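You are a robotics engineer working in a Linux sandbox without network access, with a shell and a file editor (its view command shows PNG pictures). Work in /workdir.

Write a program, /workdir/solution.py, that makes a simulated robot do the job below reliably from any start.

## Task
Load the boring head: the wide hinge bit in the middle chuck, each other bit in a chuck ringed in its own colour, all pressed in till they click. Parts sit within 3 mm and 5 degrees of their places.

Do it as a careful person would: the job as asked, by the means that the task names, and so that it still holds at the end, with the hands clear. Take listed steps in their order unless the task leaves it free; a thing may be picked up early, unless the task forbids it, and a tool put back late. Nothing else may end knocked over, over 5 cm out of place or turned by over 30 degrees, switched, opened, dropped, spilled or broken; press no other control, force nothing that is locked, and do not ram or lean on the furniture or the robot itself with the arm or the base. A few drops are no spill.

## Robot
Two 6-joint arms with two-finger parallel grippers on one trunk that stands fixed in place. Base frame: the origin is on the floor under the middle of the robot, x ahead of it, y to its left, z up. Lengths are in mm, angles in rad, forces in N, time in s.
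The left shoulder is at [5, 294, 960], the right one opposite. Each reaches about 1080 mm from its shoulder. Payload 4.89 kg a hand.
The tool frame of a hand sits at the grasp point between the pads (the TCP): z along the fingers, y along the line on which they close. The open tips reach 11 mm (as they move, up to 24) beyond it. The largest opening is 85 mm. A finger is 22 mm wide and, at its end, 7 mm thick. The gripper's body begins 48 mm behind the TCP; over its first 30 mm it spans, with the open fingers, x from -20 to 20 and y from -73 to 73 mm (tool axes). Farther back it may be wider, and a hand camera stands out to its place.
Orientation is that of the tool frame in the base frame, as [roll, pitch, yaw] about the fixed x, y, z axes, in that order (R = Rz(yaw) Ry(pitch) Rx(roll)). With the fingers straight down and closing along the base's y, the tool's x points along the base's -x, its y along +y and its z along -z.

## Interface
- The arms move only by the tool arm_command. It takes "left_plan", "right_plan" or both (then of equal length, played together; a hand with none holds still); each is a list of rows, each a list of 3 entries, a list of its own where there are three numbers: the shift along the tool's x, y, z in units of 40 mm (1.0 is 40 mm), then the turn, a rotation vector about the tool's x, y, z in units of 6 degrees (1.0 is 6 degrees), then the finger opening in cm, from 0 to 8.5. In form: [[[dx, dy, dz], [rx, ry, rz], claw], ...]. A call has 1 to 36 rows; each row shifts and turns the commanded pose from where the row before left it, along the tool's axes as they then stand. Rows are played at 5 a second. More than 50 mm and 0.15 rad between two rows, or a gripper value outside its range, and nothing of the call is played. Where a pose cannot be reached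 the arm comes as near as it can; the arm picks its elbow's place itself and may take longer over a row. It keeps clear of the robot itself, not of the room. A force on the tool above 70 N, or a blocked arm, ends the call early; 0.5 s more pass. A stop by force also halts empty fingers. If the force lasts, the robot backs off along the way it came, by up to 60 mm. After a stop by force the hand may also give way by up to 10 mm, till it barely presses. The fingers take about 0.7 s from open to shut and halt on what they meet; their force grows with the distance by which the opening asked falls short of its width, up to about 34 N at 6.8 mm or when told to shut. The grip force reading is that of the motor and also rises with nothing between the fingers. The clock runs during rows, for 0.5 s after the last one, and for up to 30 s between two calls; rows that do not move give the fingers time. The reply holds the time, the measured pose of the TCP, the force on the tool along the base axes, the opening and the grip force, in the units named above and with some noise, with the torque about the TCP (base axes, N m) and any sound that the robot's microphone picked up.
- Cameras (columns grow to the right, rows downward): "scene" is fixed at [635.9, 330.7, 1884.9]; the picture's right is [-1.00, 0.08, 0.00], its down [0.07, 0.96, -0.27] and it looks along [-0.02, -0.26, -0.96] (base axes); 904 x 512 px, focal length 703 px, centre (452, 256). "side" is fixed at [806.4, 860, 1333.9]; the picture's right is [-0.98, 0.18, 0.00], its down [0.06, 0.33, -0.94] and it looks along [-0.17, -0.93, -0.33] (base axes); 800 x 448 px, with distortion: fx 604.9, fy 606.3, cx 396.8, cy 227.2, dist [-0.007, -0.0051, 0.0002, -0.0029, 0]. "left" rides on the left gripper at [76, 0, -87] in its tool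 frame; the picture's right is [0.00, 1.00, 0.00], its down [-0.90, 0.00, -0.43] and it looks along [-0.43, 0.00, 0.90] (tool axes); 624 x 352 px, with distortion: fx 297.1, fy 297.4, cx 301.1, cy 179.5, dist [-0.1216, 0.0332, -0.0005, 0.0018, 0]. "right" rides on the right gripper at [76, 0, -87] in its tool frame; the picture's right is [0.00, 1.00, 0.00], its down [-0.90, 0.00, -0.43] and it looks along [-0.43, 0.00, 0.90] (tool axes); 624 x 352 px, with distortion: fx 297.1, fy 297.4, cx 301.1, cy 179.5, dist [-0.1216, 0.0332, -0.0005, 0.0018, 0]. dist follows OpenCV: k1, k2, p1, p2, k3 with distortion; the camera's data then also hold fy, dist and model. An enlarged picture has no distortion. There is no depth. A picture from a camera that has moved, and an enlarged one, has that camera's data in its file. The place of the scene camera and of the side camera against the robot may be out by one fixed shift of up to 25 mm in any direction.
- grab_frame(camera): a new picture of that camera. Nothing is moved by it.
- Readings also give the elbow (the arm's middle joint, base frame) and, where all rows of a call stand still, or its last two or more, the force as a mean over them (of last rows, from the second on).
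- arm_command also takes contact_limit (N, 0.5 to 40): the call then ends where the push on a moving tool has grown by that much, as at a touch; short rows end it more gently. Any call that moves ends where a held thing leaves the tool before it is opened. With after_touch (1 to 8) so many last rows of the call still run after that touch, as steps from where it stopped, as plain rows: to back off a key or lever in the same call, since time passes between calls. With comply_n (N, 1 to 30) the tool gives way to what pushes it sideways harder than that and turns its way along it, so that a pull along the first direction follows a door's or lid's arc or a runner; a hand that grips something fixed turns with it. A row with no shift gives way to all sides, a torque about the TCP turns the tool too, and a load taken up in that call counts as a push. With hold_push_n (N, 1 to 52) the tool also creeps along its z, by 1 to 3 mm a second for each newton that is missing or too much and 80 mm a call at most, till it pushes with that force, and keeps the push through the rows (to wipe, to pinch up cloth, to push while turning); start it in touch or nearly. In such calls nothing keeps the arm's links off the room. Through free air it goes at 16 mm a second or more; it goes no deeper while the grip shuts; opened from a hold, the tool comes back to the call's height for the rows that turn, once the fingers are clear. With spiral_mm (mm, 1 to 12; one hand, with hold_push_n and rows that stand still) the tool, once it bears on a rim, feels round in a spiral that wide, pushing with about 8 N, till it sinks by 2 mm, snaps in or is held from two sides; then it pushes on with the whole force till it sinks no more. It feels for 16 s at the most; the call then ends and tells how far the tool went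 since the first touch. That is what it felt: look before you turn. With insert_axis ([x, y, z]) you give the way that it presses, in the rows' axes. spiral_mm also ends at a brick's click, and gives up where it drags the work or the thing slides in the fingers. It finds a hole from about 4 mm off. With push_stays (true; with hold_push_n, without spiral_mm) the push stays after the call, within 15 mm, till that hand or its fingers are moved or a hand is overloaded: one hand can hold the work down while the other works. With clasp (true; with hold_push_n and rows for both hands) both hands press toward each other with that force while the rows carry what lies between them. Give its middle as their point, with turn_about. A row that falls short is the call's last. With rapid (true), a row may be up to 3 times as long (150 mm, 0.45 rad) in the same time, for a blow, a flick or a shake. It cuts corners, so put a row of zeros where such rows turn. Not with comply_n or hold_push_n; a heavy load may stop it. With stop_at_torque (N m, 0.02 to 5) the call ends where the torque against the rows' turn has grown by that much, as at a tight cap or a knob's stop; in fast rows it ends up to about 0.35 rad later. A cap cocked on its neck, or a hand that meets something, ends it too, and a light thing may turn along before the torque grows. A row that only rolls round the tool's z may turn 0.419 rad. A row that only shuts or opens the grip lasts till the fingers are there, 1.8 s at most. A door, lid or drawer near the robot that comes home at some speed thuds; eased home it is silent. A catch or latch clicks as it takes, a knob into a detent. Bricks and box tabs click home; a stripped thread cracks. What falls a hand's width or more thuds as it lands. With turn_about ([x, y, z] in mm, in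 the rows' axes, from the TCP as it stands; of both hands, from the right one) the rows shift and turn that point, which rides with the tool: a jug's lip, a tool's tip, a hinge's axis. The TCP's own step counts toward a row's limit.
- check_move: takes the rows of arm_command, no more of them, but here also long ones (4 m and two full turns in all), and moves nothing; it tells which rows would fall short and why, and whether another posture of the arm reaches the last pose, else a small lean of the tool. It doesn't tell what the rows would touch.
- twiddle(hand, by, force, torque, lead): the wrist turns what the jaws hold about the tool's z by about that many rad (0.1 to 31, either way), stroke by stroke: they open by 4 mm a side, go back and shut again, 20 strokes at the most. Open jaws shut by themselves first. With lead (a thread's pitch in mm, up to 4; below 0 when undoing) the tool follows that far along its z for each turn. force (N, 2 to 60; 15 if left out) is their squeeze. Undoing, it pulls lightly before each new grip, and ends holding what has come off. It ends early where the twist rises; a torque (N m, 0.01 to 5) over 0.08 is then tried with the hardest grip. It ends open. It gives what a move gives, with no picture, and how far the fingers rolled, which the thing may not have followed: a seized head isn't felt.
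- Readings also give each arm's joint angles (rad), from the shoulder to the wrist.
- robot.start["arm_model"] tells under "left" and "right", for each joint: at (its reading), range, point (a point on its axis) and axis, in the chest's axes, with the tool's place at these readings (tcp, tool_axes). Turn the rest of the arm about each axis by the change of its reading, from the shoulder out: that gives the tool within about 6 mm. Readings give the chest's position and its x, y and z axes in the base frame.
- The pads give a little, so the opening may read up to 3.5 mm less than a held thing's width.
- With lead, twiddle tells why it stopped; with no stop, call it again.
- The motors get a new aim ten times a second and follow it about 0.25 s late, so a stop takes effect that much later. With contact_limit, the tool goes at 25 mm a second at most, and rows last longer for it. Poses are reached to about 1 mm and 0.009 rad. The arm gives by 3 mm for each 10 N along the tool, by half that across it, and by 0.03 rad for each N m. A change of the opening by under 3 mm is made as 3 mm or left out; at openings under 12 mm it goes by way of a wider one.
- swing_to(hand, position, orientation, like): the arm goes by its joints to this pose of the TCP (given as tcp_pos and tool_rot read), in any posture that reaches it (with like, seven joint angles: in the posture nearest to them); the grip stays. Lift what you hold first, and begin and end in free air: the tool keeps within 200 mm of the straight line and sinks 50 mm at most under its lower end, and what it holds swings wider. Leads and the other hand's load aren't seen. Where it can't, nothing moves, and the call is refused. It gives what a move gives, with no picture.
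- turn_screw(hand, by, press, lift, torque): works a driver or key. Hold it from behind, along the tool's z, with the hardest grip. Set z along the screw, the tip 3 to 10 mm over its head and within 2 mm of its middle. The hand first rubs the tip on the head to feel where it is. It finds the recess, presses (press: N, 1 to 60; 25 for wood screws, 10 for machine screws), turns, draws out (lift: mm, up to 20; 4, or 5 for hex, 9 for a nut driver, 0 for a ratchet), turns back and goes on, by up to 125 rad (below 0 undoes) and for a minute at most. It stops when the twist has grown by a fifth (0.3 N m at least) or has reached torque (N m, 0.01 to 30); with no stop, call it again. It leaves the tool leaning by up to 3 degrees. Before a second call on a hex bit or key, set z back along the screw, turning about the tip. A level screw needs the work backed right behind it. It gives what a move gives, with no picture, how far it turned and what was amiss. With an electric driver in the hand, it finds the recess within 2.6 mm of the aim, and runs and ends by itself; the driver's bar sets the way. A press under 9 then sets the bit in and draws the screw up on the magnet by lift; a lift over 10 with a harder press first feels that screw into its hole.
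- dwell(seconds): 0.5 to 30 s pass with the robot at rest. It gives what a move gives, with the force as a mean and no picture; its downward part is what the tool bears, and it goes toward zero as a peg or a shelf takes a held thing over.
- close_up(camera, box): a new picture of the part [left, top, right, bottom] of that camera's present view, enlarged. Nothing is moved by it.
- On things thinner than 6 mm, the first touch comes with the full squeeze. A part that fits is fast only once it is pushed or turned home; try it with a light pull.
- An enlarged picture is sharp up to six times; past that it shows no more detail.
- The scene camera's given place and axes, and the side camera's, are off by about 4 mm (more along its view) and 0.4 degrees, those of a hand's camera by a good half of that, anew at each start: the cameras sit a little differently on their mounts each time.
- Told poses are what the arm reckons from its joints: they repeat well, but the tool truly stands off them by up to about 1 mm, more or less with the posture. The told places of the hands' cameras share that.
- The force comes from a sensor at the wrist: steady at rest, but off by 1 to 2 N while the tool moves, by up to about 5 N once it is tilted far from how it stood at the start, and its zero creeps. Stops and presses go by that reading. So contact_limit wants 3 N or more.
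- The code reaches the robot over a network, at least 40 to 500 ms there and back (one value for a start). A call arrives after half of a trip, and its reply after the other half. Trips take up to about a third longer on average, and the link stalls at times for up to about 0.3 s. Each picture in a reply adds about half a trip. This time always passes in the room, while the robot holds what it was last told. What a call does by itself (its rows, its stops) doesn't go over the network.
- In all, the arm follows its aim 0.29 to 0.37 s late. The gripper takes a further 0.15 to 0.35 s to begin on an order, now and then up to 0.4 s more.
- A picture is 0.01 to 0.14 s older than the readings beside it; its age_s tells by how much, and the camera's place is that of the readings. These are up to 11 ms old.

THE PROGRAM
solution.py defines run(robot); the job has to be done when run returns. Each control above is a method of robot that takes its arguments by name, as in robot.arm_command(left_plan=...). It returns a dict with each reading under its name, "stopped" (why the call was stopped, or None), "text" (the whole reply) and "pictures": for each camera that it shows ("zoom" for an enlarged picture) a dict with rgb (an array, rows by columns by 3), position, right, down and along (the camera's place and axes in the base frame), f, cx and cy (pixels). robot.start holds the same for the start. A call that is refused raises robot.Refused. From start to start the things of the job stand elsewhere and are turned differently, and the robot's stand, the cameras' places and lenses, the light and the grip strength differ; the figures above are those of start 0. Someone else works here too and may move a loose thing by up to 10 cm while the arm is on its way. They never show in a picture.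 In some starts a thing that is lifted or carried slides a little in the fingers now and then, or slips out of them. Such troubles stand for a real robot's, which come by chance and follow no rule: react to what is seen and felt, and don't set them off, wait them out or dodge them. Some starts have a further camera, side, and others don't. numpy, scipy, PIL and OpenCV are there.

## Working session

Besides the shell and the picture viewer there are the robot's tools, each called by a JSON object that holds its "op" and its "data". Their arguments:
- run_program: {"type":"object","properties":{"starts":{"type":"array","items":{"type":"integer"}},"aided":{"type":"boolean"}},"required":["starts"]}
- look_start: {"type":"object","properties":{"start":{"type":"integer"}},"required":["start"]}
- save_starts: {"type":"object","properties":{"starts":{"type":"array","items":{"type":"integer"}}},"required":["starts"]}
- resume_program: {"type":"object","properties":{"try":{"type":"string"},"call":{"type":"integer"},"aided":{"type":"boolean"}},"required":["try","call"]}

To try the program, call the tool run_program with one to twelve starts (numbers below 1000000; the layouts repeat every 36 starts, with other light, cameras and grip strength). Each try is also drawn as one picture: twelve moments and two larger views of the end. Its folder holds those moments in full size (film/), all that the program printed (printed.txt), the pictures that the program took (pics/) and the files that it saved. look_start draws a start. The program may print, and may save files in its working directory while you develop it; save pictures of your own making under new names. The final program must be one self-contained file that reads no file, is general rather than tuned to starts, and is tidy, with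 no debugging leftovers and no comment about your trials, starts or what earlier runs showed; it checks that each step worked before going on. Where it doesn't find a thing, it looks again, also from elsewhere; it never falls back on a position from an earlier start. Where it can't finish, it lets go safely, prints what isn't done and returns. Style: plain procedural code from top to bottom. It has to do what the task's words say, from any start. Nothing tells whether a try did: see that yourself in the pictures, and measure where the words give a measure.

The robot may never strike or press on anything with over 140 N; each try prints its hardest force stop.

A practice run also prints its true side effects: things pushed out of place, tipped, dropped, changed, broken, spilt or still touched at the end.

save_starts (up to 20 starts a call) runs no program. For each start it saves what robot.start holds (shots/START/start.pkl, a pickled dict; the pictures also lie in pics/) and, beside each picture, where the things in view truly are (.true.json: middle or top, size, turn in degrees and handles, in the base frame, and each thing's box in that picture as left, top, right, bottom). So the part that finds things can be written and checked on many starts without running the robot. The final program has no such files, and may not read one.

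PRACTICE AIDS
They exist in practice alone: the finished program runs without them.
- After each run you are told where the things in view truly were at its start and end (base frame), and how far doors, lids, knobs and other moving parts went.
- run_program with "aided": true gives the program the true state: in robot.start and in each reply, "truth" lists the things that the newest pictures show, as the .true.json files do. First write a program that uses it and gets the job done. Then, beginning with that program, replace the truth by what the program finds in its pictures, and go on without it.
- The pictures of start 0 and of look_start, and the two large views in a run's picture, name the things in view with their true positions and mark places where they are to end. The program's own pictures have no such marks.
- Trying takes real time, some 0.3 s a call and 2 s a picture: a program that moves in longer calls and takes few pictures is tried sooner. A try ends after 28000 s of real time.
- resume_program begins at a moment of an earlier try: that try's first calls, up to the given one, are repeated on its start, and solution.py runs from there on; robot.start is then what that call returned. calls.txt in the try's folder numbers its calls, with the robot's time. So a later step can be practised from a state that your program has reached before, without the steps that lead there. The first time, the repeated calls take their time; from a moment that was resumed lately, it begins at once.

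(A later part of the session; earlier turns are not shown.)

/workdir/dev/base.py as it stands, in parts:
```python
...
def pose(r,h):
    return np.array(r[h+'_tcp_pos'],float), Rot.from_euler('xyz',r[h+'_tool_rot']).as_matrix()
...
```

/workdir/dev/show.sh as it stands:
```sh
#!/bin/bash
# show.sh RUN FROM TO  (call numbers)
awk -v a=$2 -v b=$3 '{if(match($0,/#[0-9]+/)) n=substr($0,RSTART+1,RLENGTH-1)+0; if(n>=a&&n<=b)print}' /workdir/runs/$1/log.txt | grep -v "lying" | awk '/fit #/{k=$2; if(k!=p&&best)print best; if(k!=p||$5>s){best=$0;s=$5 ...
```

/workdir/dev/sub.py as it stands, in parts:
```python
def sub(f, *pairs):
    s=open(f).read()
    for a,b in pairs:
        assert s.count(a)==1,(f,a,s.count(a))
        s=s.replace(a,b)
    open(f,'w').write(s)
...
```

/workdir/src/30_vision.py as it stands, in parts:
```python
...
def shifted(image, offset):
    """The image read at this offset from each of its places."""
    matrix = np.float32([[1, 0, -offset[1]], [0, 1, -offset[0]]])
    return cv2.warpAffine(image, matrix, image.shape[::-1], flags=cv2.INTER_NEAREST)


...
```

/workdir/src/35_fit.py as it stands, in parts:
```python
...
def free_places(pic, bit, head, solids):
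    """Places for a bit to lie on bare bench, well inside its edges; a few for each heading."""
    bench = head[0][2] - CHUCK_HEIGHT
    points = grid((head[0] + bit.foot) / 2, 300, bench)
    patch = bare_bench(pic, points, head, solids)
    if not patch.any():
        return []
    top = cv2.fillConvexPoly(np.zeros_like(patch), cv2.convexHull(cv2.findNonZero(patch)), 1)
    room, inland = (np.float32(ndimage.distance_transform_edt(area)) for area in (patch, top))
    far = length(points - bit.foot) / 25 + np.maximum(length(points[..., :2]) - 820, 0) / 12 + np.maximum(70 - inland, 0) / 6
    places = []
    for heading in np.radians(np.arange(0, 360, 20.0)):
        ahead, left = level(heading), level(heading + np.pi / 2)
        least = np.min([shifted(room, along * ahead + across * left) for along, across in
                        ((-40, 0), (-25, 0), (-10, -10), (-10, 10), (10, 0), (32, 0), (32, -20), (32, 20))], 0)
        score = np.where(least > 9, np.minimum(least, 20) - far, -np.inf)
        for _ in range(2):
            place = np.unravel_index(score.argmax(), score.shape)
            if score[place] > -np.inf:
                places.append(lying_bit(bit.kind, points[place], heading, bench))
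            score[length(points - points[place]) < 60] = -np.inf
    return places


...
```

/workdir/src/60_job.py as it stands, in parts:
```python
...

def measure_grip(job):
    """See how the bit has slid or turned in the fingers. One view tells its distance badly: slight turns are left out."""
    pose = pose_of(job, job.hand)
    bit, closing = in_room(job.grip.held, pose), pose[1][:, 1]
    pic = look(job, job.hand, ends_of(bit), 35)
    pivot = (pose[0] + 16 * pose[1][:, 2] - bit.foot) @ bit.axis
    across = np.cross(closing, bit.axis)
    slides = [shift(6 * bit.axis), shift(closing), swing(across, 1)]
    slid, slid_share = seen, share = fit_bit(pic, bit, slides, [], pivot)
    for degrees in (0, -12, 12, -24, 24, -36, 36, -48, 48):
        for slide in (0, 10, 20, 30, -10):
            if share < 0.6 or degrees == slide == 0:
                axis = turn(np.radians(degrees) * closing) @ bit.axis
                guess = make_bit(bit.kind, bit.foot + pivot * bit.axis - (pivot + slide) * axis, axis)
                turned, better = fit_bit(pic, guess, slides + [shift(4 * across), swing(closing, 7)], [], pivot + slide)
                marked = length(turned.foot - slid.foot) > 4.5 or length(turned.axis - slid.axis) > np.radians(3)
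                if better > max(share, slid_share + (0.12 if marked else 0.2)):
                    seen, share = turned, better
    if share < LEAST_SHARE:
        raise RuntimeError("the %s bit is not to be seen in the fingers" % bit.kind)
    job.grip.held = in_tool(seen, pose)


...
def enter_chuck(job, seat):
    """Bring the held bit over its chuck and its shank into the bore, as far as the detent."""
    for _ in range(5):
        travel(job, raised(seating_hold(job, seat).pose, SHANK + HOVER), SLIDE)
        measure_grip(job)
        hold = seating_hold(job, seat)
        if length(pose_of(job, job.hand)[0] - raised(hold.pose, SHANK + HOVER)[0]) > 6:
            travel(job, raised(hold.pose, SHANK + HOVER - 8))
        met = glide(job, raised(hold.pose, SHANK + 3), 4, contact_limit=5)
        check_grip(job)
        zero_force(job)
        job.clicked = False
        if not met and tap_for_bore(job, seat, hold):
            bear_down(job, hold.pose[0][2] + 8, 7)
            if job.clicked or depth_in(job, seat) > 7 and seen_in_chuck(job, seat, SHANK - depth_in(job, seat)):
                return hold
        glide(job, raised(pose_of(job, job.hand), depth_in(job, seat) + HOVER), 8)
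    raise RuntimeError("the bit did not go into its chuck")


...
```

```bash
cd /workdir && dev/show.sh 036_start405 183 200; dev/show.sh 036_start405 260 290 | head -30
```

```text
   #183 t426 r rows 8 at [ 668.1 -113.7 1058.5] az15/t55 err [0.5 0.6 0.4] F [ 0.6  2.  -0.1] w 7.5/34 contact_limit 
   #184 t427 r rows 0 at [ 668.  -113.7 1058.6] az15/t55 err  F [0.7 1.7 0.2] w 7.5/34  
   #185 t430 r rows 5 at [ 669.4 -114.  1055.9] az15/t56 err [-1.  -0.8  7.8] F [ 0.5  1.1 15.3] w 7.5/34  
   #186 t432 r rows 7 at [ 670.7 -113.1 1056.2] az15/t56 err [-0.3  0.5  0.3] F [-2.2  0.7 15.5] w 7.5/34  
   #187 t435 r rows 7 at [ 668.8 -113.6 1050.5] az15/t55 err [ 0.7  0.3 -5.7] F [0.3 2.1 4.9] w 7.5/33  
   #188 t437 r rows 1 at [ 668.5 -113.7 1049.5] az15/t56 err [-0.2 -0.2  2.5] F [0.3 2.1 9.5] w 7.5/34  
   #189 t438 r rows 1 at [ 668.7 -113.7 1049.5] az15/t56 err [ 0.4  0.2 -2.5] F [0.9 2.2 5.9] w 7.5/34  
   #190 t440 r rows 5 at [ 669.1 -114.2 1085.5] az15/t55 err [ 0.4 -0.5 -2.5] F [ 1.3  1.7 -0.4] w 7.5/34  
   #191 t442 r rows 6 at [ 668.3 -113.8 1088.5] az15/t55 err [0.7 0.5 0.4] F [ 1.1  2.  -0.6] w 7.5/33  
   fit #192 red share 0.73 foot [ 683.5 -109.8 1020. ] moved [ 0.3 -0.2  0. ] turned 2.0 head -167 slope 88.2 
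   #193 t446 r rows 8 at [ 667.  -114.1 1058.2] az14/t56 err [-0.5  0.1  0.2] F [0.7 2.  0.3] w 7.5/34 contact_limit 
   #194 t447 r rows 0 at [ 667.  -114.1 1058.3] az14/t56 err  F [0.6 2.2 0.3] w 7.5/34  
   #195 t450 r rows 5 at [ 668.3 -113.5 1050.5] az15/t56 err [ 0.1 -0.1  2.7] F [0.8 1.4 7.1] w 7.5/34  
   #196 t452 r rows 1 at [ 668.  -113.6 1049.3] az15/t56 err [-0.4  0.1  2.3] F [ 1.6  2.2 11.7] w 7.5/34  
   #197 t453 r rows 1 at [ 668.2 -113.6 1049.3] az15/t56 err [ 0.6 -0.1 -2.3] F [2.  2.5 8. ] w 7.5/34  
   #198 t455 r rows 5 at [ 668.3 -113.3 1084.6] az15/t55 err [ 0.1  0.3 -3.1] F [0.4 1.3 0.1] w 7.5/34  
   #199 t457 r rows 6 at [ 668.  -114.3 1087.8] az15/t55 err [ 0.5 -0.1 -0.2] F [ 0.9  2.  -0.4] w 7.5/34  
   #260 t612 r rows 29 at [ 713.9  -22.4 1023.8] az174/t20 err [ 1.1 -1.7 -0.8] F [-0.2 -0.4  1.7] w 47.6/0  
   fit #261 red share 0.54 foot [706.6 -36.3 902.1] moved [ 1.6 -0.4  0.3] turned 5.0 head 145 slope 56.2 
   #262 t619 r rows 22 at [633.4 -49.1 980.3] az33/t62 err [ 0.1 -0.3  0.3] F [0.9 2.1 0.8] w 16.3/0  
   #263 t622 r rows 8 at [665.6 -27.1 958.8] az33/t62 err [-0.9  0.1  0.1] F [0.5 1.8 0.9] w 16.3/0 contact_limit 
   #264 t624 r rows 0 at [665.7 -27.3 959.9] az33/t61 err  F [0.8 1.5 4.1] w 7.5/34  
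   #265 t626 r rows 4 at [666.1 -27.2 984. ] az33/t61 err [ 0.4  0.1 -0.9] F [0.5 2.4 0.3] w 7.5/34  
   #266 t631 r rows 18 at [ 666.2 -114.5 1088.1] az15/t55 err [-0.6 -0.6 -0.2] F [0.6 2.3 0. ] w 7.5/34  
   fit #267 red share 0.78 foot [ 683.7 -110.3 1019.4] moved [ 1.   0.5 -0.1] turned 1.1 head 38 slope 89.2 
   #268 t634 r rows 8 at [ 666.7 -113.9 1059.2] az15/t55 err [-0.2  0.4  1.1] F [0.4 1.7 0.4] w 7.5/34 contact_limit 
   #269 t636 r rows 0 at [ 666.7 -113.9 1059.2] az15/t55 err  F [0.5 1.6 0.6] w 7.5/34  
   #270 t638 r rows 5 at [ 667.  -112.7 1057. ] az15/t56 err [-1.1 -0.4  8.3] F [-0.1  1.4 17.1] w 7.5/34  
   #271 t641 r rows 7 at [ 668.4 -112.5 1057. ] az15/t56 err [-0.3 -0.2  0. ] F [-1.8  1.6 17.5] w 7.5/34  
   #272 t644 r rows 7 at [ 666.1 -112.8 1057. ] az15/t56 err [0.2 0.4 0. ] F [ 0.   1.3 17.2] w 7.5/34  
   #273 t647 r rows 7 at [ 668.6 -114.  1056.9] az15/t56 err [-0.1 -0.5 -0.1] F [-0.5  1.4 17.2] w 7.5/34  
   #274 t650 r rows 7 at [ 668.2 -111.5 1056.9] az15/t56 err [0.1 0.  0. ] F [-0.1  1.1 16.9] w 7.5/33  
   #275 t653 r rows 7 at [ 667.2 -114.3 1056.9] az15/t56 err [-0.3 -0.1  0. ] F [-0.5  1.1 16.3] w 7.5/33  
   #276 t656 r rows 7 at [ 666.9 -112.1 1056.9] az15/t56 err [ 0.2 -0.3  0. ] F [-0.7  0.9 17.3] w 7.5/34  
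   #277 t659 r rows 7 at [ 670.5 -112.2 1056.8] az15/t56 err [-0.3  0.1 -0.1] F [ 0.2  1.7 17.5] w 7.5/34  
   #278 t662 r rows 7 at [ 666.  -113.9 1049.5] az15/t55 err [ 1.  -0.3 -7.3] F [-0.2 -0.7  5.5] w 7.5/34  
   #279 t663 r rows 1 at [ 666.1 -113.9 1044.9] az15/t55 err [ 0.3  0.7 -1.1] F [1.4 0.4 2.3] w 7.5/34  
   #280 t665 r rows 1 at [ 665.8 -114.1 1044. ] az15/t55 err [-0.6  0.2  0.9] F [1.1 0.8 4.6] w 7.5/34  
   #281 t666 r rows 1 at [ 665.9 -113.9 1043.9] az15/t55 err [ 0.4 -0.7  0.1] F [ 0.3 -0.7  5. ] w 7.5/34  
   fit #282 red share 0.70 foot [ 683.2 -109.4  974.8] moved [ 0.5  0.8 -0.7] turned 0.2 head 97 slope 89.8 
   #283 t669 r rows 1 at [ 665.4 -114.3 1042.7] az15/t55 err [-0.4  0.3  2.3] F [1.  1.  9.1] w 7.5/34  
   #284 t670 r rows 1 at [ 665.  -114.2 1041.5] az15/t56 err [-0.5  0.3  2.3] F [ 1.7  1.1 13.7] w 7.5/33  
   #285 t672 r rows 1 at [ 665.4 -114.5 1037. ] az15/t56 err [ 0.  -0.1 -1. ] F [ 0.1  1.8 11.3] w 7.5/34  heard: snap
   #286 t674 r rows 1 at [ 665.5 -114.4 1037. ] az15/t55 err [ 1.1 -0.3 -3.6] F [2.  1.6 5.2] w 7.5/34  
   #287 t676 r rows 0 at [ 665.4 -114.4 1037. ] az15/t55 err  F [0.7 1.9 0.6] w 22.4/0  
   #288 t678 r rows 4 at [ 629.6 -123.6 1061.3] az15/t55 err [-0.1  0.5 -1.2] F [0.3 2.1 0.2] w 22.4/0  
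   fit #289 red share 0.67 foot [ 683.3 -109.6  968.6] moved [0.6 0.6 2. ] turned 0.6 head 20 slope 89.4 
```

```bash
cd /workdir && python3 - <<'EOF'
import sys; sys.path.insert(0,'dev')
from sub import *
sub('src/60_job.py',
("def measure_grip(job):\n    \"\"\"See how the bit has slid or turned in the fingers. One view tells its distance badly: slight turns are left out.\"\"\"",
 "def measure_grip(job, wary):\n    \"\"\"See how the bit has slid or turned in the fingers. One view tells its distance badly: if wary, slight turns are left out.\"\"\""),
("slid_share + (0.12 if marked else 0.2))","slid_share + wary * (0.12 if marked else 0.2))"),
("""as far as the detent.\"\"\"
    for _ in range(5):
""","""as far as the detent. It may jam if it is held askew.\"\"\"
    for firmest, wary in ((7, True), (12, True), (12, False), (16, False), (16, False)):
"""),
("        measure_grip(job)\n","        measure_grip(job, wary)\n"),
("hold.pose[0][2] + 8, 7)","hold.pose[0][2] + 8, firmest)"))
sub('src/35_fit.py',
(" / 12 + np.maximum(70 - inland, 0) / 6\n"," / 12\n"),
("        score = np.where(least > 9, np.minimum(least, 20) - far, -np.inf)\n",
 """        exposed = sum(np.maximum(80 - shifted(inland, along * ahead), 0) for along in (-32, 32)) / 10
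        score = np.where(least > 9, np.minimum(least, 20) - far - exposed, -np.inf)
"""))
EOF
cat dev/t9.py; dev/show.sh 038_start407 125 140 | cut -c1-150;  dev/show.sh 038_start407 240 290 | grep -v "rows [017] at" | cut -c1-150
```

```text
__name__='x'; exec(open('/workdir/dev/t8.py').read())
ims=[]
for s in (map(int,sys.argv[1:]) if sys.argv[1:] else range(36)):
    job=world(s); t=time.time()
    for i,c in [(0,6),(1,5),(2,4),(3,2),(5,1),(4,0)]:
        b=job.loose[i]; st=seat_of(job,b.kind,c); b.foot,b.axis=st.foot,st.axis
    b=job.loose[6]; O=loading_options(job,b,3); p=plan_loading(job,b,O,known_solids(job,b))
    pic=L(f'shots/{s}/start.pkl')['pictures']['scene']; pic=dict(pic,position=pic['position']+np.r_[C[s][2][:2],0])
    T=free_places(pic,b,job.head,known_solids(job,b)); t1=time.time()-t
    q=plan_shifting(job,b,O,T)
    im=pic['rgb'].copy()
    for x in T: cv2.line(im,*[project(pic,x.foot+k*x.axis).astype(int).tolist() for k in (0,78)],(0,0,255),1)
    msg='direct %.1f'%p.merit if p else 'direct none'
    if q:
        draw(pic,bit_outline('hinge',q.target.foot,q.target.axis,pic['position'])[0][::2],im=im); l=plan_loading(job,q.target,O,known_solids(job,b))
        msg+=' | %s w%d b%d flip%d pick %s %.1f o%d place %s %.1f h %.0f->%.0f load %s'%(q.hand,q.grip.width,0,q.grip.held.axis[0]>0,desc(q.pick.pose[1]),q.pick.merit,q.pick.opening,desc(q.place.pose[1]),q.place.merit,np.degrees(heading_of(b.axis)),np.degrees(heading_of(q.target.axis)),l and '%s%d %.1f'%(l.hand,np.degrees(np.arccos(-l.grip.held.axis[2])),l.merit))
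    else: msg+=' | NO SHIFT'
    print(s,len(T),msg,'t %.1f %.1f'%(t1,time.time()-t),flush=True)
    u=project(pic,job.head[0]/2+b.foot/2).astype(int); im=np.pad(im,((200,200),(200,200),(0,0))); ims.append(label(im[u[1]+40:u[1]+360,u[0]+40:u[0]+360],str(s)))
sheet(ims,6,'dev/m.jpg')
   #125 t284 r rows 23 at [ 402.2 -450.6 1261.1] az172/t0 err [ 2.2 -1.2  1. ] F [-0.9 -0.3  0.4] w 21.6/0  
   fit #127 hinge share 0.27 foot [761.5 201.  935.5] moved [-1.6  5.3  0.8] turned 2.9 head 171 slope 10.2 
   fit #128 hinge share 0.26 foot [759.5 212.6 904.6] moved [ 0.4  4.9 -0.2] turned 3.7 head 172 slope 11.0 
   fit #129 hinge share 0.27 foot [759.3 212.2 905.4] moved [0.6 4.6 0.6] turned 3.3 head 171 slope 10.3 
   fit #130 hinge share 0.81 foot [683.1 232.3 905.4] moved [3.9 0.2 0.6] turned 3.0 head -15 slope 10.5 
   fit #132 red share 0.39 foot [645.4  12.  899.8] moved [ 1.7 -1.9  0. ] turned 0.0 head 0 slope 90.0 
   fit #133 red share 0.38 foot [646.1  11.4 899.8] moved [ 1.8 -0.4  0. ] turned 0.0 head 0 slope 90.0 
   fit #134 red share 0.64 foot [620.4  38.6 908.6] moved [ 2.8  0.7 -0.2] turned 3.5 head -106 slope 0.4 
   fit #135 red share 0.64 foot [620.2  38.7 908.1] moved [ 3.3  0.7 -0.7] turned 3.4 head -105 slope 0.8 
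Trouble: there is no way to take the red bit
   #137 t313 r rows 4 at [ 402.7 -450.8 1305.7] az172/t0 err [ 0.3 -0.2 -0.4] F [-0.5 -0.1  0.6] w 21.6/0  
   #138 t315 r rows 7 at [ 399.6 -449.5 1260. ] az169/t0 err [-0.4 -0.1 -0.1] F [-0.5 -0.5  0.6] w 21.6/0  
LOAD 2 call 138 real 421
   rack #140 [619.8  76.9 929.8] 43.11 share 0.52 oxooooo []
RACK (array([619.8,  76.9, 929.8]), np.float64(0.752351209574891)) [('black', array([552.7,  14. , 909.8]))]
   fit #240 hinge share 0.09 foot [922.6 101.4 906.7] moved [-0.  -1.4  2. ] turned 3.8 head -104 slope 9.7 
   fit #241 hinge share 0.27 foot [ 569.4 -108.6  904.6] moved [ 1.8  4.  -0.2] turned 4.5 head 49 slope 10.0 
   fit #242 hinge share 0.27 foot [577.9 -87.9 906.3] moved [ 1.5 -2.6  1.5] turned 1.7 head 35 slope 9.2 
   fit #243 hinge share 0.14 foot [851.7  44.6 904. ] moved [-2.8 -0.6 -0.7] turned 1.0 head -101 slope 11.2 
   #244 t511 l rows 23 at [ 398.5  448.1 1259.8] az39/t0 err [-1.5 -1.3 -0.3] F [ 0.9 -0.4 -1.2] w 85.1/0  
   fit #246 red share 0.71 foot [620.6  38.6 908.8] moved [-2.  -0.2  0.1] turned 2.6 head -105 slope -0.0 
   fit #247 red share 0.71 foot [620.6  38.6 908.5] moved [-1.6  0.7 -0.3] turned 2.5 head -106 slope -0.0 
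   fit #248 red share 0.30 foot [615.2   8.3 899.8] moved [-1.   1.5  0. ] turned 0.0 head 0 slope 90.0 
   fit #249 red share 0.29 foot [615.3   8.3 899.8] moved [-0.5  1.4  0. ] turned 0.0 head 0 slope 90.0 
Trouble: there is no way to take the red bit
   #251 t533 l rows 4 at [ 398.6  448.4 1304.8] az39/t0 err [0.2 0.4 0. ] F [ 0.5 -0.5 -1.1] w 85.1/0  
LOAD 0 call 252 real 855
   rack #254 [619.   77.6 929.8] 43.16 share 0.53 oxooooo []
RACK (array([619. ,  77.6, 929.8]), np.float64(0.7532400737041888)) [('black', array([551.9,  14.6, 909.8]))]
   fit #257 hinge share 0.27 foot [761.5 201.1 935. ] moved [-1.   4.7  0.2] turned 3.0 head 171 slope 10.4 
   fit #258 hinge share 0.26 foot [759.4 212.3 904.9] moved [-0.   4.9  0.2] turned 3.4 head 171 slope 10.9 
   fit #259 hinge share 0.27 foot [759.4 212.2 905. ] moved [-0.3  5.7  0.2] turned 3.3 head 171 slope 10.8 
   fit #260 hinge share 0.80 foot [683.  232.4 904.9] moved [ 4.4 -0.3  0.2] turned 3.1 head -15 slope 10.3 
   fit #262 red share 0.71 foot [620.7  38.5 909.1] moved [-4.1 -7.9  0.3] turned 2.5 head -105 slope -0.3 
   fit #263 red share 0.71 foot [620.6  38.6 909. ] moved [-3.9 -7.6  0.2] turned 2.4 head -106 slope -0.2 
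   fit #264 red share 0.30 foot [615.4   8.4 899.8] moved [-0.8  1.7  0. ] turned 0.0 head 0 slope 90.0 
   fit #265 red share 0.29 foot [615.3   8.3 899.8] moved [-0.7  1.7  0. ] turned 0.0 head 0 slope 90.0 
   fit #266 red share 0.19 foot [584.6 -51.9 908.7] moved [ 1.4 -1.  -0.1] turned 0.3 head 60 slope 0.2 
   fit #267 red share 0.22 foot [586.5 -53.  907.7] moved [ 3.5 -1.9 -1.1] turned 3.4 head 63 slope 1.3 
   fit #268 red share 0.17 foot [590.5 -11.7 908.8] moved [3.9 3.3 0. ] turned 2.6 head 45 slope -0.0 
   fit #269 red share 0.18 foot [590.5 -11.3 908.7] moved [-2.  -0.7 -0.1] turned 1.0 head 43 slope 0.3 
PLAN left w8 axis [-1.   0.  -0.3] pick az38/t19 -11.9 total -18.1 
   #271 t605 l rows 25 at [ 571.9  -41.9 1025.2] az38/t19 err [-2.1 -0.9  0.4] F [ 0.5  0.2 -0.2] w 41.2/0  
   fit #272 red share 0.52 foot [619.7  38.3 908.1] moved [ 0.9  6.5 -0.9] turned 0.8 head -105 slope 0.2 
Trouble: the red bit cannot be taken as planned
   #273 t609 l rows 4 at [ 559.9  -50.5 1067.6] az38/t19 err [-0.5  0.5 -0.1] F [-0.2  0.3 -0.2] w 41.2/0  
   #274 t614 l rows 25 at [ 401.3  450.1 1258.5] az-90/t0 err [ 1.3  0.7 -1.6] F [ 0.8 -0.8 -0.8] w 41.2/0  
LOAD 0 call 274 real 1008
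   rack #276 [619.9  76.9 929.8] 43.08 share 0.52 oxooooo []
RACK (array([619.9,  76.9, 929.8]), np.float64(0.7518605505763807)) [('black', array([552.7,  14.1, 909.8]))]
   fit #279 hinge share 0.27 foot [761.5 201.1 935. ] moved [-1.9  5.4  0.2] turned 3.0 head 171 slope 10.5 
   fit #280 hinge share 0.26 foot [759.4 212.2 905.1] moved [-1.   5.5  0.4] turned 3.4 head 171 slope 10.9 
   fit #281 hinge share 0.27 foot [759.4 212.3 904.8] moved [-1.3  5.7  0.1] turned 3.4 head 171 slope 10.9 
   fit #282 hinge share 0.81 foot [683.  232.3 905.5] moved [3.5 0.3 0.7] turned 3.1 head -15 slope 10.2 
   fit #284 red share 0.70 foot [620.5  38.6 908.5] moved [-2.1 -0.2 -0.3] turned 2.5 head -106 slope 0.1 
   fit #285 red share 0.71 foot [620.6  38.5 909. ] moved [0.5 7.2 0.2] turned 2.5 head -105 slope 0.1 
   fit #286 red share 0.30 foot [615.3   8.3 899.8] moved [-0.9  1.6  0. ] turned 0.0 head 0 slope 90.0 
   fit #287 red share 0.30 foot [615.5   8.4 899.8] moved [-0.5  1.5  0. ] turned 0.0 head 0 slope 90.0 
   fit #288 red share 0.18 foot [584.8 -52.  909.3] moved [ 1.5 -2.1  0.5] turned 0.9 head 61 slope -0.6 
   fit #289 red share 0.19 foot [584.3 -51.7 908.5] moved [ 1.4 -1.  -0.3] turned 0.2 head 60 slope 0.1 
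```

```bash
cd /workdir && ls && wc -l src/*.py && cat dev/build.sh && cat src/10_head.py src/20_plan.py
```

```text
__pycache__
dev
pics
runs
shots
solution.py
src
start0
  218 src/10_head.py
  185 src/20_plan.py
  129 src/30_vision.py
  275 src/35_fit.py
  154 src/50_move.py
  411 src/60_job.py
 1372 total
#!/bin/bash
cd /workdir; cat src/*.py > solution.py; [ "$1" = final ] || cat dev/log.py >> solution.py; [ "$1" = inject ] && cat dev/inject.py >> solution.py; python3 -m py_compile solution.py && wc -l solution.py
"""Load the boring head: the hinge bit in the middle chuck, each dowel bit in a chuck of its colour.

Lengths are in mm, angles in rad unless they pass through np.radians. A pose is (position, rotation
matrix). A bit has a kind, a foot (the end of its shank) and an axis (the way from there to its tip).
The head and the rack are each (middle of the top, heading of the row).
"""
from types import SimpleNamespace

import cv2
import numpy as np
from scipy import ndimage
from scipy.spatial.transform import Rotation

UP = np.array([0.0, 0.0, 1.0])
HANDS = ("left", "right")

# The parts. A bit is a stack of rods (from, to, radius); its profile is (distance from the foot, radius).
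BENCH_GUESS = 900.0
CHUCKS, CHUCK_PITCH, CHUCK_HEIGHT, CHUCK_LENGTH = 7, 32.0, 87.0, 32.0
SLOTS, SLOT_PITCH, RACK_HEIGHT = 7, 46.0, 30.0
SHANK, BORE, DETENT = 20.0, 5.0, 7.0
DOWEL_RODS = [(0, 20, 5), (20, 40, 9), (40, 79, 4)]
HINGE_RODS = [(0, 20, 5), (20, 40, 9), (40, 66, 5), (66, 78, 17.5)]
RODS = {"red": DOWEL_RODS, "black": DOWEL_RODS, "hinge": HINGE_RODS}
STEM = [(0, 0), (0, 4), (1, 5), (20, 5), (20, 8), (21, 9), (38.5, 9), (40, 7.5)]
DOWEL = np.array(STEM + [(40, 3.5), (75, 3.5), (76, 4.2), (78, 4.2), (79, 3), (79, 0)])
HINGE = np.array(STEM + [(40, 5), (66, 5), (66, 16.5), (67, 17.5), (77, 17.5), (78, 16.5), (78, 0)])
SHAPE = {"red": DOWEL, "black": DOWEL, "hinge": HINGE}

# A fallen bit may lean on the rack or the head, at about one of these angles (degrees, tip up).
LEANS = (-55, -40, -27, 27, 40, 55)

# The arms: TCP to wrist centre, the wrist's link, its sideways offset, the stretched arm, the last joint.
WRIST, WRIST_LINK, WRIST_OFFSET, STRETCH, ROLL_LIMIT = 241.9, 100.0, 134.0, 813.0, 3.0
WIDEST = 85.0

# A bit may slide this far out of the fingers, so it is carried this high over the rack and the chucks.
SLIDE, HOVER = 25.0, 33.0

# A shank feels for its bore by dips this long, at these spots (along the hand's view, across it).
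DIP = 10.5
TAPS = np.array(sorted(((1.45 * (along + across % 2 / 2), 1.25 * across) for along in range(-5, 6) for across in range(-3, 4)),
                       key=lambda spot: np.hypot(spot[0], 1.6 * spot[1]))[:35])

# Edges are sought at these distances across an expected outline; a bit counts as seen if this share of it finds one.
LEAST_SHARE = 0.42
EDGE_STEP = 0.125
EDGE_OFFSETS = np.arange(-112, 113) * EDGE_STEP


# ---------------------------------------------------------------- geometry

def length(v):
    return np.linalg.norm(v, axis=-1)


def unit(v):
    return v / np.maximum(length(v), 1e-9)[..., None]


def ramp(values, zero, one):
    return np.clip((values - zero) / (one - zero), 0, 1)


def level(angle):
    """The level unit vector with this heading."""
    return np.stack([np.cos(angle), np.sin(angle), np.zeros_like(angle, float)], -1)


def heading_of(v):
    return np.arctan2(v[..., 1], v[..., 0])


def turn(vector):
    return Rotation.from_rotvec(vector).as_matrix()


def turn_onto(start, end):
    """The least turn that takes one unit vector onto another."""
    normal = np.cross(start, end)
    return turn(unit(normal) * np.arctan2(length(normal), start @ end))


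def row_of(middle, heading, count, pitch):
    return middle + np.outer((np.arange(count) - (count - 1) / 2) * pitch, level(heading))


def tip_reach(opening):
    """How far the finger tips stand beyond the TCP at this opening."""
    return np.sqrt(57.15 ** 2 - (opening / 2 - 5.5) ** 2) - 32.75


def radius_at(kind, along):
    return np.interp(along, *SHAPE[kind].T, left=0, right=0)


def make_bit(kind, foot, axis):
    return SimpleNamespace(kind=kind, foot=foot, axis=axis)


def stands(bit):
    return bit.axis[2] > 0.99


def ends_of(bit):
    return bit.foot + np.outer((0, 78), bit.axis)


def lying_bit(kind, middle, heading, support, lean=0):
    """A bit that lies on a support, flat or leaning by so many degrees, its collar's shoulder over this middle."""
    slope = np.radians(lean + (10.7 if kind == "hinge" else 0))
    axis = level(heading) * np.cos(slope) + UP * np.sin(slope)
    rise = np.max(SHAPE[kind] @ (-np.sin(slope), np.cos(slope)))
    return make_bit(kind, np.r_[(middle - 40 * axis)[:2], support + rise], axis)


# ---------------------------------------------------------------- solids: (middle, axes, half size, round)

def block(top, heading, *size):
    return top - size[2] / 2 * UP, turn(heading * UP), np.array(size) / 2, False


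def rod(foot, axis, start, end, radius):
    return foot + (start + end) / 2 * axis, turn_onto(UP, axis), np.array([radius, radius, (end - start) / 2]), True


def bit_solids(bits):
    return [rod(bit.foot, bit.axis, *part) for bit in bits for part in RODS[bit.kind]]


def fixture_solids(head, rack):
    middle, heading = head
    solids = [block(middle - (CHUCK_HEIGHT + 1) * UP, heading, 3000, 3000, 300),
              block(middle - 79 * UP, heading, 320, 48, 50), block(middle - CHUCK_LENGTH * UP, heading, 240, 52, 90)]
    solids += [block(end - 29 * UP, heading, 16, 60, 90) for end in row_of(middle, heading, 2, 250)]
    solids += [rod(chuck, UP, -60, 0, 11.5) for chuck in row_of(*head, CHUCKS, CHUCK_PITCH)]
    return solids + ([block(*rack, 330, 50, 60)] if rack else [])


def clearance(balls, radii, solids, cap=15.0):
    """For each set of balls: the least gap to the solids, up to the cap."""
    middles, radii = balls.reshape(-1, 3), np.broadcast_to(radii, balls.shape[:-1]).ravel()
    gaps, bottoms = np.full(len(middles), cap), middles[:, 2] - radii - cap
    for middle, axes, half, is_round in solids:
        extent = np.abs(axes) @ half
        near = np.flatnonzero(bottoms < middle[2] + extent[2])
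        near = near[np.abs(middles[near, 0] - middle[0]) < extent[0] + radii[near] + cap]
        out = np.abs((middles[near] - middle) @ axes)
        if is_round:
            out[:, 0], out[:, 1] = length(out[:, :2]), -1e3
        out -= half
        gaps[near] = np.minimum(gaps[near], length(np.maximum(out, 0)) + np.minimum(out.max(1), 0) - radii[near])
    return gaps.reshape(balls.shape[:-1]).min(-1)


def rests_on(bit, bearers, solids):
    """Whether the bearers hold a bit up, at its foot or on both sides of its collar's middle, and it lies deep in no solid."""
    along = np.arange(1.5, 79, 3)
    points = bit.foot + np.outer(along, bit.axis)
    underside = points + np.outer(radius_at(bit.kind, along), unit(bit.axis[2] * bit.axis - UP))
    borne = clearance(underside[:, None], 0, bearers) < 4.5
    return borne[along < 30].any() and (stands(bit) or borne[along > 30].any()) and clearance(points, -5, solids) > 0


# ---------------------------------------------------------------- the arms

def posture(job, hand, positions, ways):
    """For a tool that points these ways: its x at zero roll, the wrist's joints, and the reach to spare."""
    side = 1 if hand == "right" else -1
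    centres = positions - WRIST * ways
    spans = centres - job.bases[hand]
    normals = level(heading_of(spans) + np.pi / 2 - side * np.arcsin(np.minimum(WRIST_OFFSET / length(spans[:, :2]), 1)))
    backs = unit(np.cross(normals, ways))
    second = centres + WRIST_LINK * backs
    first = second - side * WRIST_OFFSET * normals
    spare = np.minimum(STRETCH - length(first - job.bases[hand]), 400 * (0.93 - np.abs((ways * normals).sum(-1))))
    return backs, np.stack([first, second], 1), spare


def roll_of(backs, axes):
    return np.arctan2((np.cross(backs, axes[..., 0]) * axes[..., 2]).sum(-1), (backs * axes[..., 0]).sum(-1))


def reach_to_spare(job, hand, positions, axes):
    """Roughly how many mm each pose is short of the limits of the arm."""
    backs, _, spare = posture(job, hand, positions, axes[..., 2])
    return np.minimum(spare, 150 * (ROLL_LIMIT - np.abs(roll_of(backs, axes))))


def within_reach(job, hand, pose):
    """The pose, drawn toward the shoulder if the arm is too short for it."""
    short = max(10 - reach_to_spare(job, hand, pose[0][None], pose[1][None])[0], 0)
    return pose[0] + short * unit((job.bases[hand] - pose[0]) * (1, 1, 0)), pose[1]


def hand_balls(opening):
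    """Balls (x, y, z, radius) in the tool frame that outline the fingers, body, camera and wrist."""
    tip, face = tip_reach(opening), opening / 2
    half = [(x, face + out, tip - back, 0) for back in (0, 3, 7, 13, 19, 25, 31, 37)
            for x in np.linspace(-1, 1, 5) * (11 if back else 8.5) for out in (0, 13 if back > 6 else 7.5)]
    half += [(x, face + out, tip - back, 0) for x in (-15, -5, 5, 15) for out, back in ((20, 38), (34, 42), (34, 55))]
    half += [(x, 12 + part * (face - 2), part * (tip + 12) - 52, 2) for x in (-18, 0, 18) for part in (0, 0.5, 1)]
    half += [(0, 18, -68, 22), (0, 38, -68, 22), (0, min(face + 24, 56), -62, 20)]
    body = [(0, 0, z, 48) for z in range(-115, -300, -35)] + [(-42, 0, -103, 27), (79, 0, -100, 30), (55, 0, -118, 20)]
    return np.vstack([half, np.array(half) * (1, -1, 1, 1), body])


def held_balls(held, slide):
    """Balls that enclose a bit given in the tool frame, even if it slides this far out of the fingers."""
    return np.array([np.r_[held.foot + along * held.axis, radius] for start, end, radius in RODS[held.kind]
                     for along in np.linspace(start + 4 - slide, end - 4, 6)])


def hand_clearance(job, hand, positions, axes, balls, solids):
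    """For each pose: the least gap between the solids and the hand or wrist."""
    joints = posture(job, hand, positions, axes[..., 2])[1]
    placed = positions[:, None] + balls[:, :3] @ axes.transpose(0, 2, 1)
    return clearance(np.concatenate([placed, joints], 1), np.r_[balls[:, 3], 65, 65], solids)


# ---------------------------------------------------------------- planning

def make_grip(kind, station, slant, depth, flipped=False):
    """The bit in the tool frame, with the point at this station that deep between the pads.

    The slant is the angle between the fingers and the way to the foot. Unless the grip is flipped,
    the hand's camera is on the side of the foot.
    """
    width = 2 * next(radius for _, end, radius in RODS[kind] if station < end)
    axis = np.array([np.sin(np.radians(slant)) * (1 if flipped else -1), 0, -np.cos(np.radians(slant))])
    held = make_bit(kind, (tip_reach(width) - depth) * UP - station * axis, axis)
    return SimpleNamespace(held=held, width=width)


def loading_grips(bit):
    """Grips to load a bit by: the hinge bit's disc, or a flute with the pads just over the collar."""
    if bit.kind == "hinge":
        return [make_grip("hinge", 72, slant, 10) for slant in range(20, 80, 10)]
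    lowest, depth, slants = (42, 10, range(30, 70, 10)) if stands(bit) else (46, 5, (55, 65, 75))
    return [make_grip(bit.kind, lowest + (depth, 10) @ level(np.radians(slant))[:2], slant, depth) for slant in slants]


def endwise_grips(kind, station, width, depth, asides):
    """Grips that close along the bit's axis, which lies that deep between the pads and that far to one side."""
    return [SimpleNamespace(held=make_bit(kind, (aside, 0, tip_reach(width) - depth) - station * axis, axis), width=width)
            for axis in (level(np.pi / 2), level(-np.pi / 2)) for aside in asides]


def shifting_grips(bit):
    """Grips to move a bit by: its collar, the disc's rim or faces, or a dowel bit's two ends."""
    if bit.kind == "hinge":
        stations, endwise = ((72, 10), (36, 6)), endwise_grips("hinge", 72, 12, -7.5, (0, -5, 5))
    else:
        stations, endwise = ((30, 5),), endwise_grips(bit.kind, 39.5, 79, 5, range(-6, 7, 2))
    return [make_grip(bit.kind, station, slant, depth, flipped) for station, depth in stations
            for slant in (55, 70, 85, 100, 115) for flipped in (False, True)] + endwise


def poses_holding(held, bit):
    """The poses of the tool, all round the bit's axis, in which the held bit is at this bit's place."""
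    axes = turn(np.radians(np.arange(0, 360, 5.0))[:, None] * bit.axis) @ turn_onto(held.axis, bit.axis)
    return bit.foot - axes @ held.foot, axes


def merit(job, hand, positions, axes, opening, solids, rise, leeway=0.0):
    """How good each pose is to come to, to open the fingers in and to rise from; -inf where it will not do."""
    spare = np.min([reach_to_spare(job, hand, positions + away, axes) for away in (0, rise * UP, -45 * axes[..., 2])], 0)
    tilts = np.arccos(np.clip(-axes[:, 2, 2], -1, 1))
    rolls = roll_of(posture(job, hand, positions, axes[..., 2])[0], axes)
    merits = -30 / (np.maximum(spare, 0) + 8) - 0.3 * np.abs(rolls) - 2 * np.abs(axes[:, 2, 1]) - 2.5 * tilts ** 2
    for position, frame in job.blocked:
        merits -= 10 * (length(positions - position) < 25) * ramp(length(axes[..., 2] - frame[:, 2]), 0.6, 0.1)
    merits[(spare < 0) | (tilts > np.radians(78))] = -np.inf
    gaps, balls = np.full(len(merits), np.inf), hand_balls(opening)
    for back in (0, 12, 30, 60, 95):
        fit = np.flatnonzero((merits > -np.inf) & (gaps > 1.5))
        backed = positions[fit] - back * axes[fit, :, 2]
        gaps[fit] = np.minimum(gaps[fit], hand_clearance(job, hand, backed, axes[fit], balls, solids) + leeway)
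    return np.where(gaps > 1.5, merits - 14 / np.maximum(gaps, 1), -np.inf)


def best_hold(job, hand, grip, bit, solids, rise):
    """The best way to have the fingers in this grip round a bit at this place. Only a loose bit is granted leeway."""
    positions, axes = poses_holding(grip.held, bit)
    leeway = job.leeway * any(bit is other for other in job.loose)
    options = []
    for play in np.minimum((14, 8), WIDEST - grip.width):
        merits = merit(job, hand, positions, axes, grip.width + play, solids, rise, leeway) - 14 / play
        best = merits.argmax()
        options.append(SimpleNamespace(merit=merits[best], pose=(positions[best], axes[best]), opening=grip.width + play))
    return max(options, key=lambda option: option.merit)


def known_solids(job, but=None):
    bits = [bit for bit in [*job.loose, *job.placed.values()] if bit is not but]
    return fixture_solids(job.head, job.rack) + bit_solids(bits) if job.head else []


def lift_for(bit):
    return SHANK + HOVER if stands(bit) else 25


def seat_of(job, kind, chuck):
    return make_bit(kind, row_of(*job.head, CHUCKS, CHUCK_PITCH)[chuck] - SHANK * UP, UP)


def loading_options(job, bit, chuck):
    """The hands and grips that can seat this bit, each with its merit."""
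    seat = seat_of(job, bit.kind, chuck)
    solids = known_solids(job, bit)
    options = [(hand, grip, best_hold(job, hand, grip, seat, solids, SHANK + HOVER).merit - 0.7 * (hand != job.hand))
               for hand in HANDS for grip in loading_grips(bit)]
    return [option for option in options if option[2] > -np.inf]


def plan_loading(job, bit, options, solids):
    """The best of these hands and grips to take the bit with, or None."""
    plans = []
    for hand, grip, seating in options:
        pick = best_hold(job, hand, grip, bit, solids, lift_for(bit))
        plans.append(SimpleNamespace(merit=pick.merit + seating, hand=hand, grip=grip, pick=pick))
    return max((plan for plan in plans if plan.merit > -np.inf), key=lambda plan: plan.merit, default=None)


def plan_shifting(job, bit, options, targets):
    """How to lay a bit down at one of the targets, at best one that it can be loaded from; or None."""
    solids = known_solids(job, bit)
    picks = [(hand, grip, best_hold(job, hand, grip, bit, solids, 25)) for hand in HANDS for grip in shifting_grips(bit)]
    picks = sorted((pick for pick in picks if pick[2].merit > -np.inf), key=lambda pick: -pick[2].merit)[:12]
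    plans = []
    for target in targets:
        loading = plan_loading(job, target, options, solids)
        # Where no target allows loading, one with the disc turned toward the robot is a step on the way.
        worth = loading.merit if loading else -50 - 10 * target.axis @ unit(target.foot * (1, 1, 0))
        plans.append(SimpleNamespace(merit=worth - length(target.foot - bit.foot) / 150, target=target))
    best = None
    for plan in sorted(plans, key=lambda plan: -plan.merit):
        for hand, grip, pick in picks:
            if best is None or plan.merit + pick.merit - 1.5 > best.merit:
                place = best_hold(job, hand, grip, plan.target, solids, 25)
                total = plan.merit + pick.merit + place.merit
                if total > (best.merit if best else -np.inf):
                    best = SimpleNamespace(merit=total, hand=hand, grip=grip, pick=pick, place=place, target=plan.target)
    return best


def line(start, goal, step):
    """Poses from one to another, at most a row apart."""
    twist = Rotation.from_matrix(goal[1] @ start[1].T).as_rotvec()
    count = int(max(length(goal[0] - start[0]) / step, length(twist) / 0.1)) + 1
    return [(start[0] + part * (goal[0] - start[0]), turn(part * twist) @ start[1])
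            for part in np.arange(1, count + 1) / count]


def sweep(job, hand, start, goal, lead):
    """Poses from one to another that keep the last joint within its range and lead straight a point this far behind the TCP."""
    positions, axes = np.array([start[0], goal[0]]), np.array([start[1], goal[1]])
    rolls = roll_of(posture(job, hand, positions, axes[..., 2])[0], axes)
    part = np.linspace(0, 1, 400)[:, None]
    ways = (1 - part) * axes[0, :, 2] + part * axes[1, :, 2]
    places = (1 - part) * positions[0] + part * positions[1] + lead * (unit(ways) - ways) * (1, 1, 0)
    ways, roll = unit(ways), (1 - part) * rolls[0] + part * rolls[1]
    backs = posture(job, hand, places, ways)[0]
    sides = np.cos(roll) * backs + np.sin(roll) * np.cross(ways, backs)
    frames = np.stack([sides, np.cross(ways, sides), ways], -1)
    turns = Rotation.from_matrix(frames[1:] @ frames[:-1].transpose(0, 2, 1)).magnitude()
    rows = np.r_[0, np.cumsum(np.maximum(length(np.diff(places, axis=0)) / 30, turns / 0.11))]
    marks = np.searchsorted(rows, np.linspace(0, rows[-1], int(rows[-1]) + 2)[1:]).clip(0, len(rows) - 1)
    return list(zip(places[marks], frames[marks]))


def detour(job, hand, pose, height, backing, pulling):
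    """The pose raised to this height and, in step with that, drawn back along the fingers and toward the shoulder."""
    position, axes = pose
    aside = (pulling * unit(job.bases[hand] - position) - backing * axes[:, 2]) * (1, 1, 0)
    return position + max(height - position[2], 0) * (UP + aside), axes


def route(job, hand, start, goal, balls, solids):
    """The lowest and straightest way between two poses that keeps well clear of the solids, or None."""
    def margin(poses):
        positions, axes = map(np.array, zip(*poses))
        if reach_to_spare(job, hand, positions, axes).min() < -4:
            return -np.inf
        room = np.minimum(length(positions - start[0]), length(positions - goal[0]))
        return np.min(hand_clearance(job, hand, positions, axes, balls, solids) - np.minimum(10, min(ends, 6) - 1 + room / 6))

    best, best_margin = None, -5
    low, high = sorted((start[0][2], goal[0][2]))
    ends = hand_clearance(job, hand, *map(np.array, zip(start, goal)), balls, solids).min()
    shapes = [(rise, lead, *aside) for rise in np.arange(0, high - low + 150, 15.0) for lead in np.linspace(0, WRIST, 4)
              for aside in ((0, 0), (0.5, 0), (1, 0), (0, 0.6), (0.3, 1.2))]
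    for rise, lead, *aside in sorted(shapes, key=lambda shape: shape[0] * (1 + sum(shape[2:]) / 2) + shape[1] / 3):
        first, last = (detour(job, hand, pose, low + rise, *aside) for pose in (start, goal))
        legs = [line(start, first, 25), sweep(job, hand, first, last, lead), line(last, goal, 20)]
        path = [pose for leg in legs for pose in leg + leg[-1:]]
        if margin(path) > best_margin:
            least = margin([pose for pair in zip([start] + path, path) for pose in line(*pair, 7)])
            if least > best_margin:
                best, best_margin = path, least
        if best_margin > 0:
            break
    return best
```

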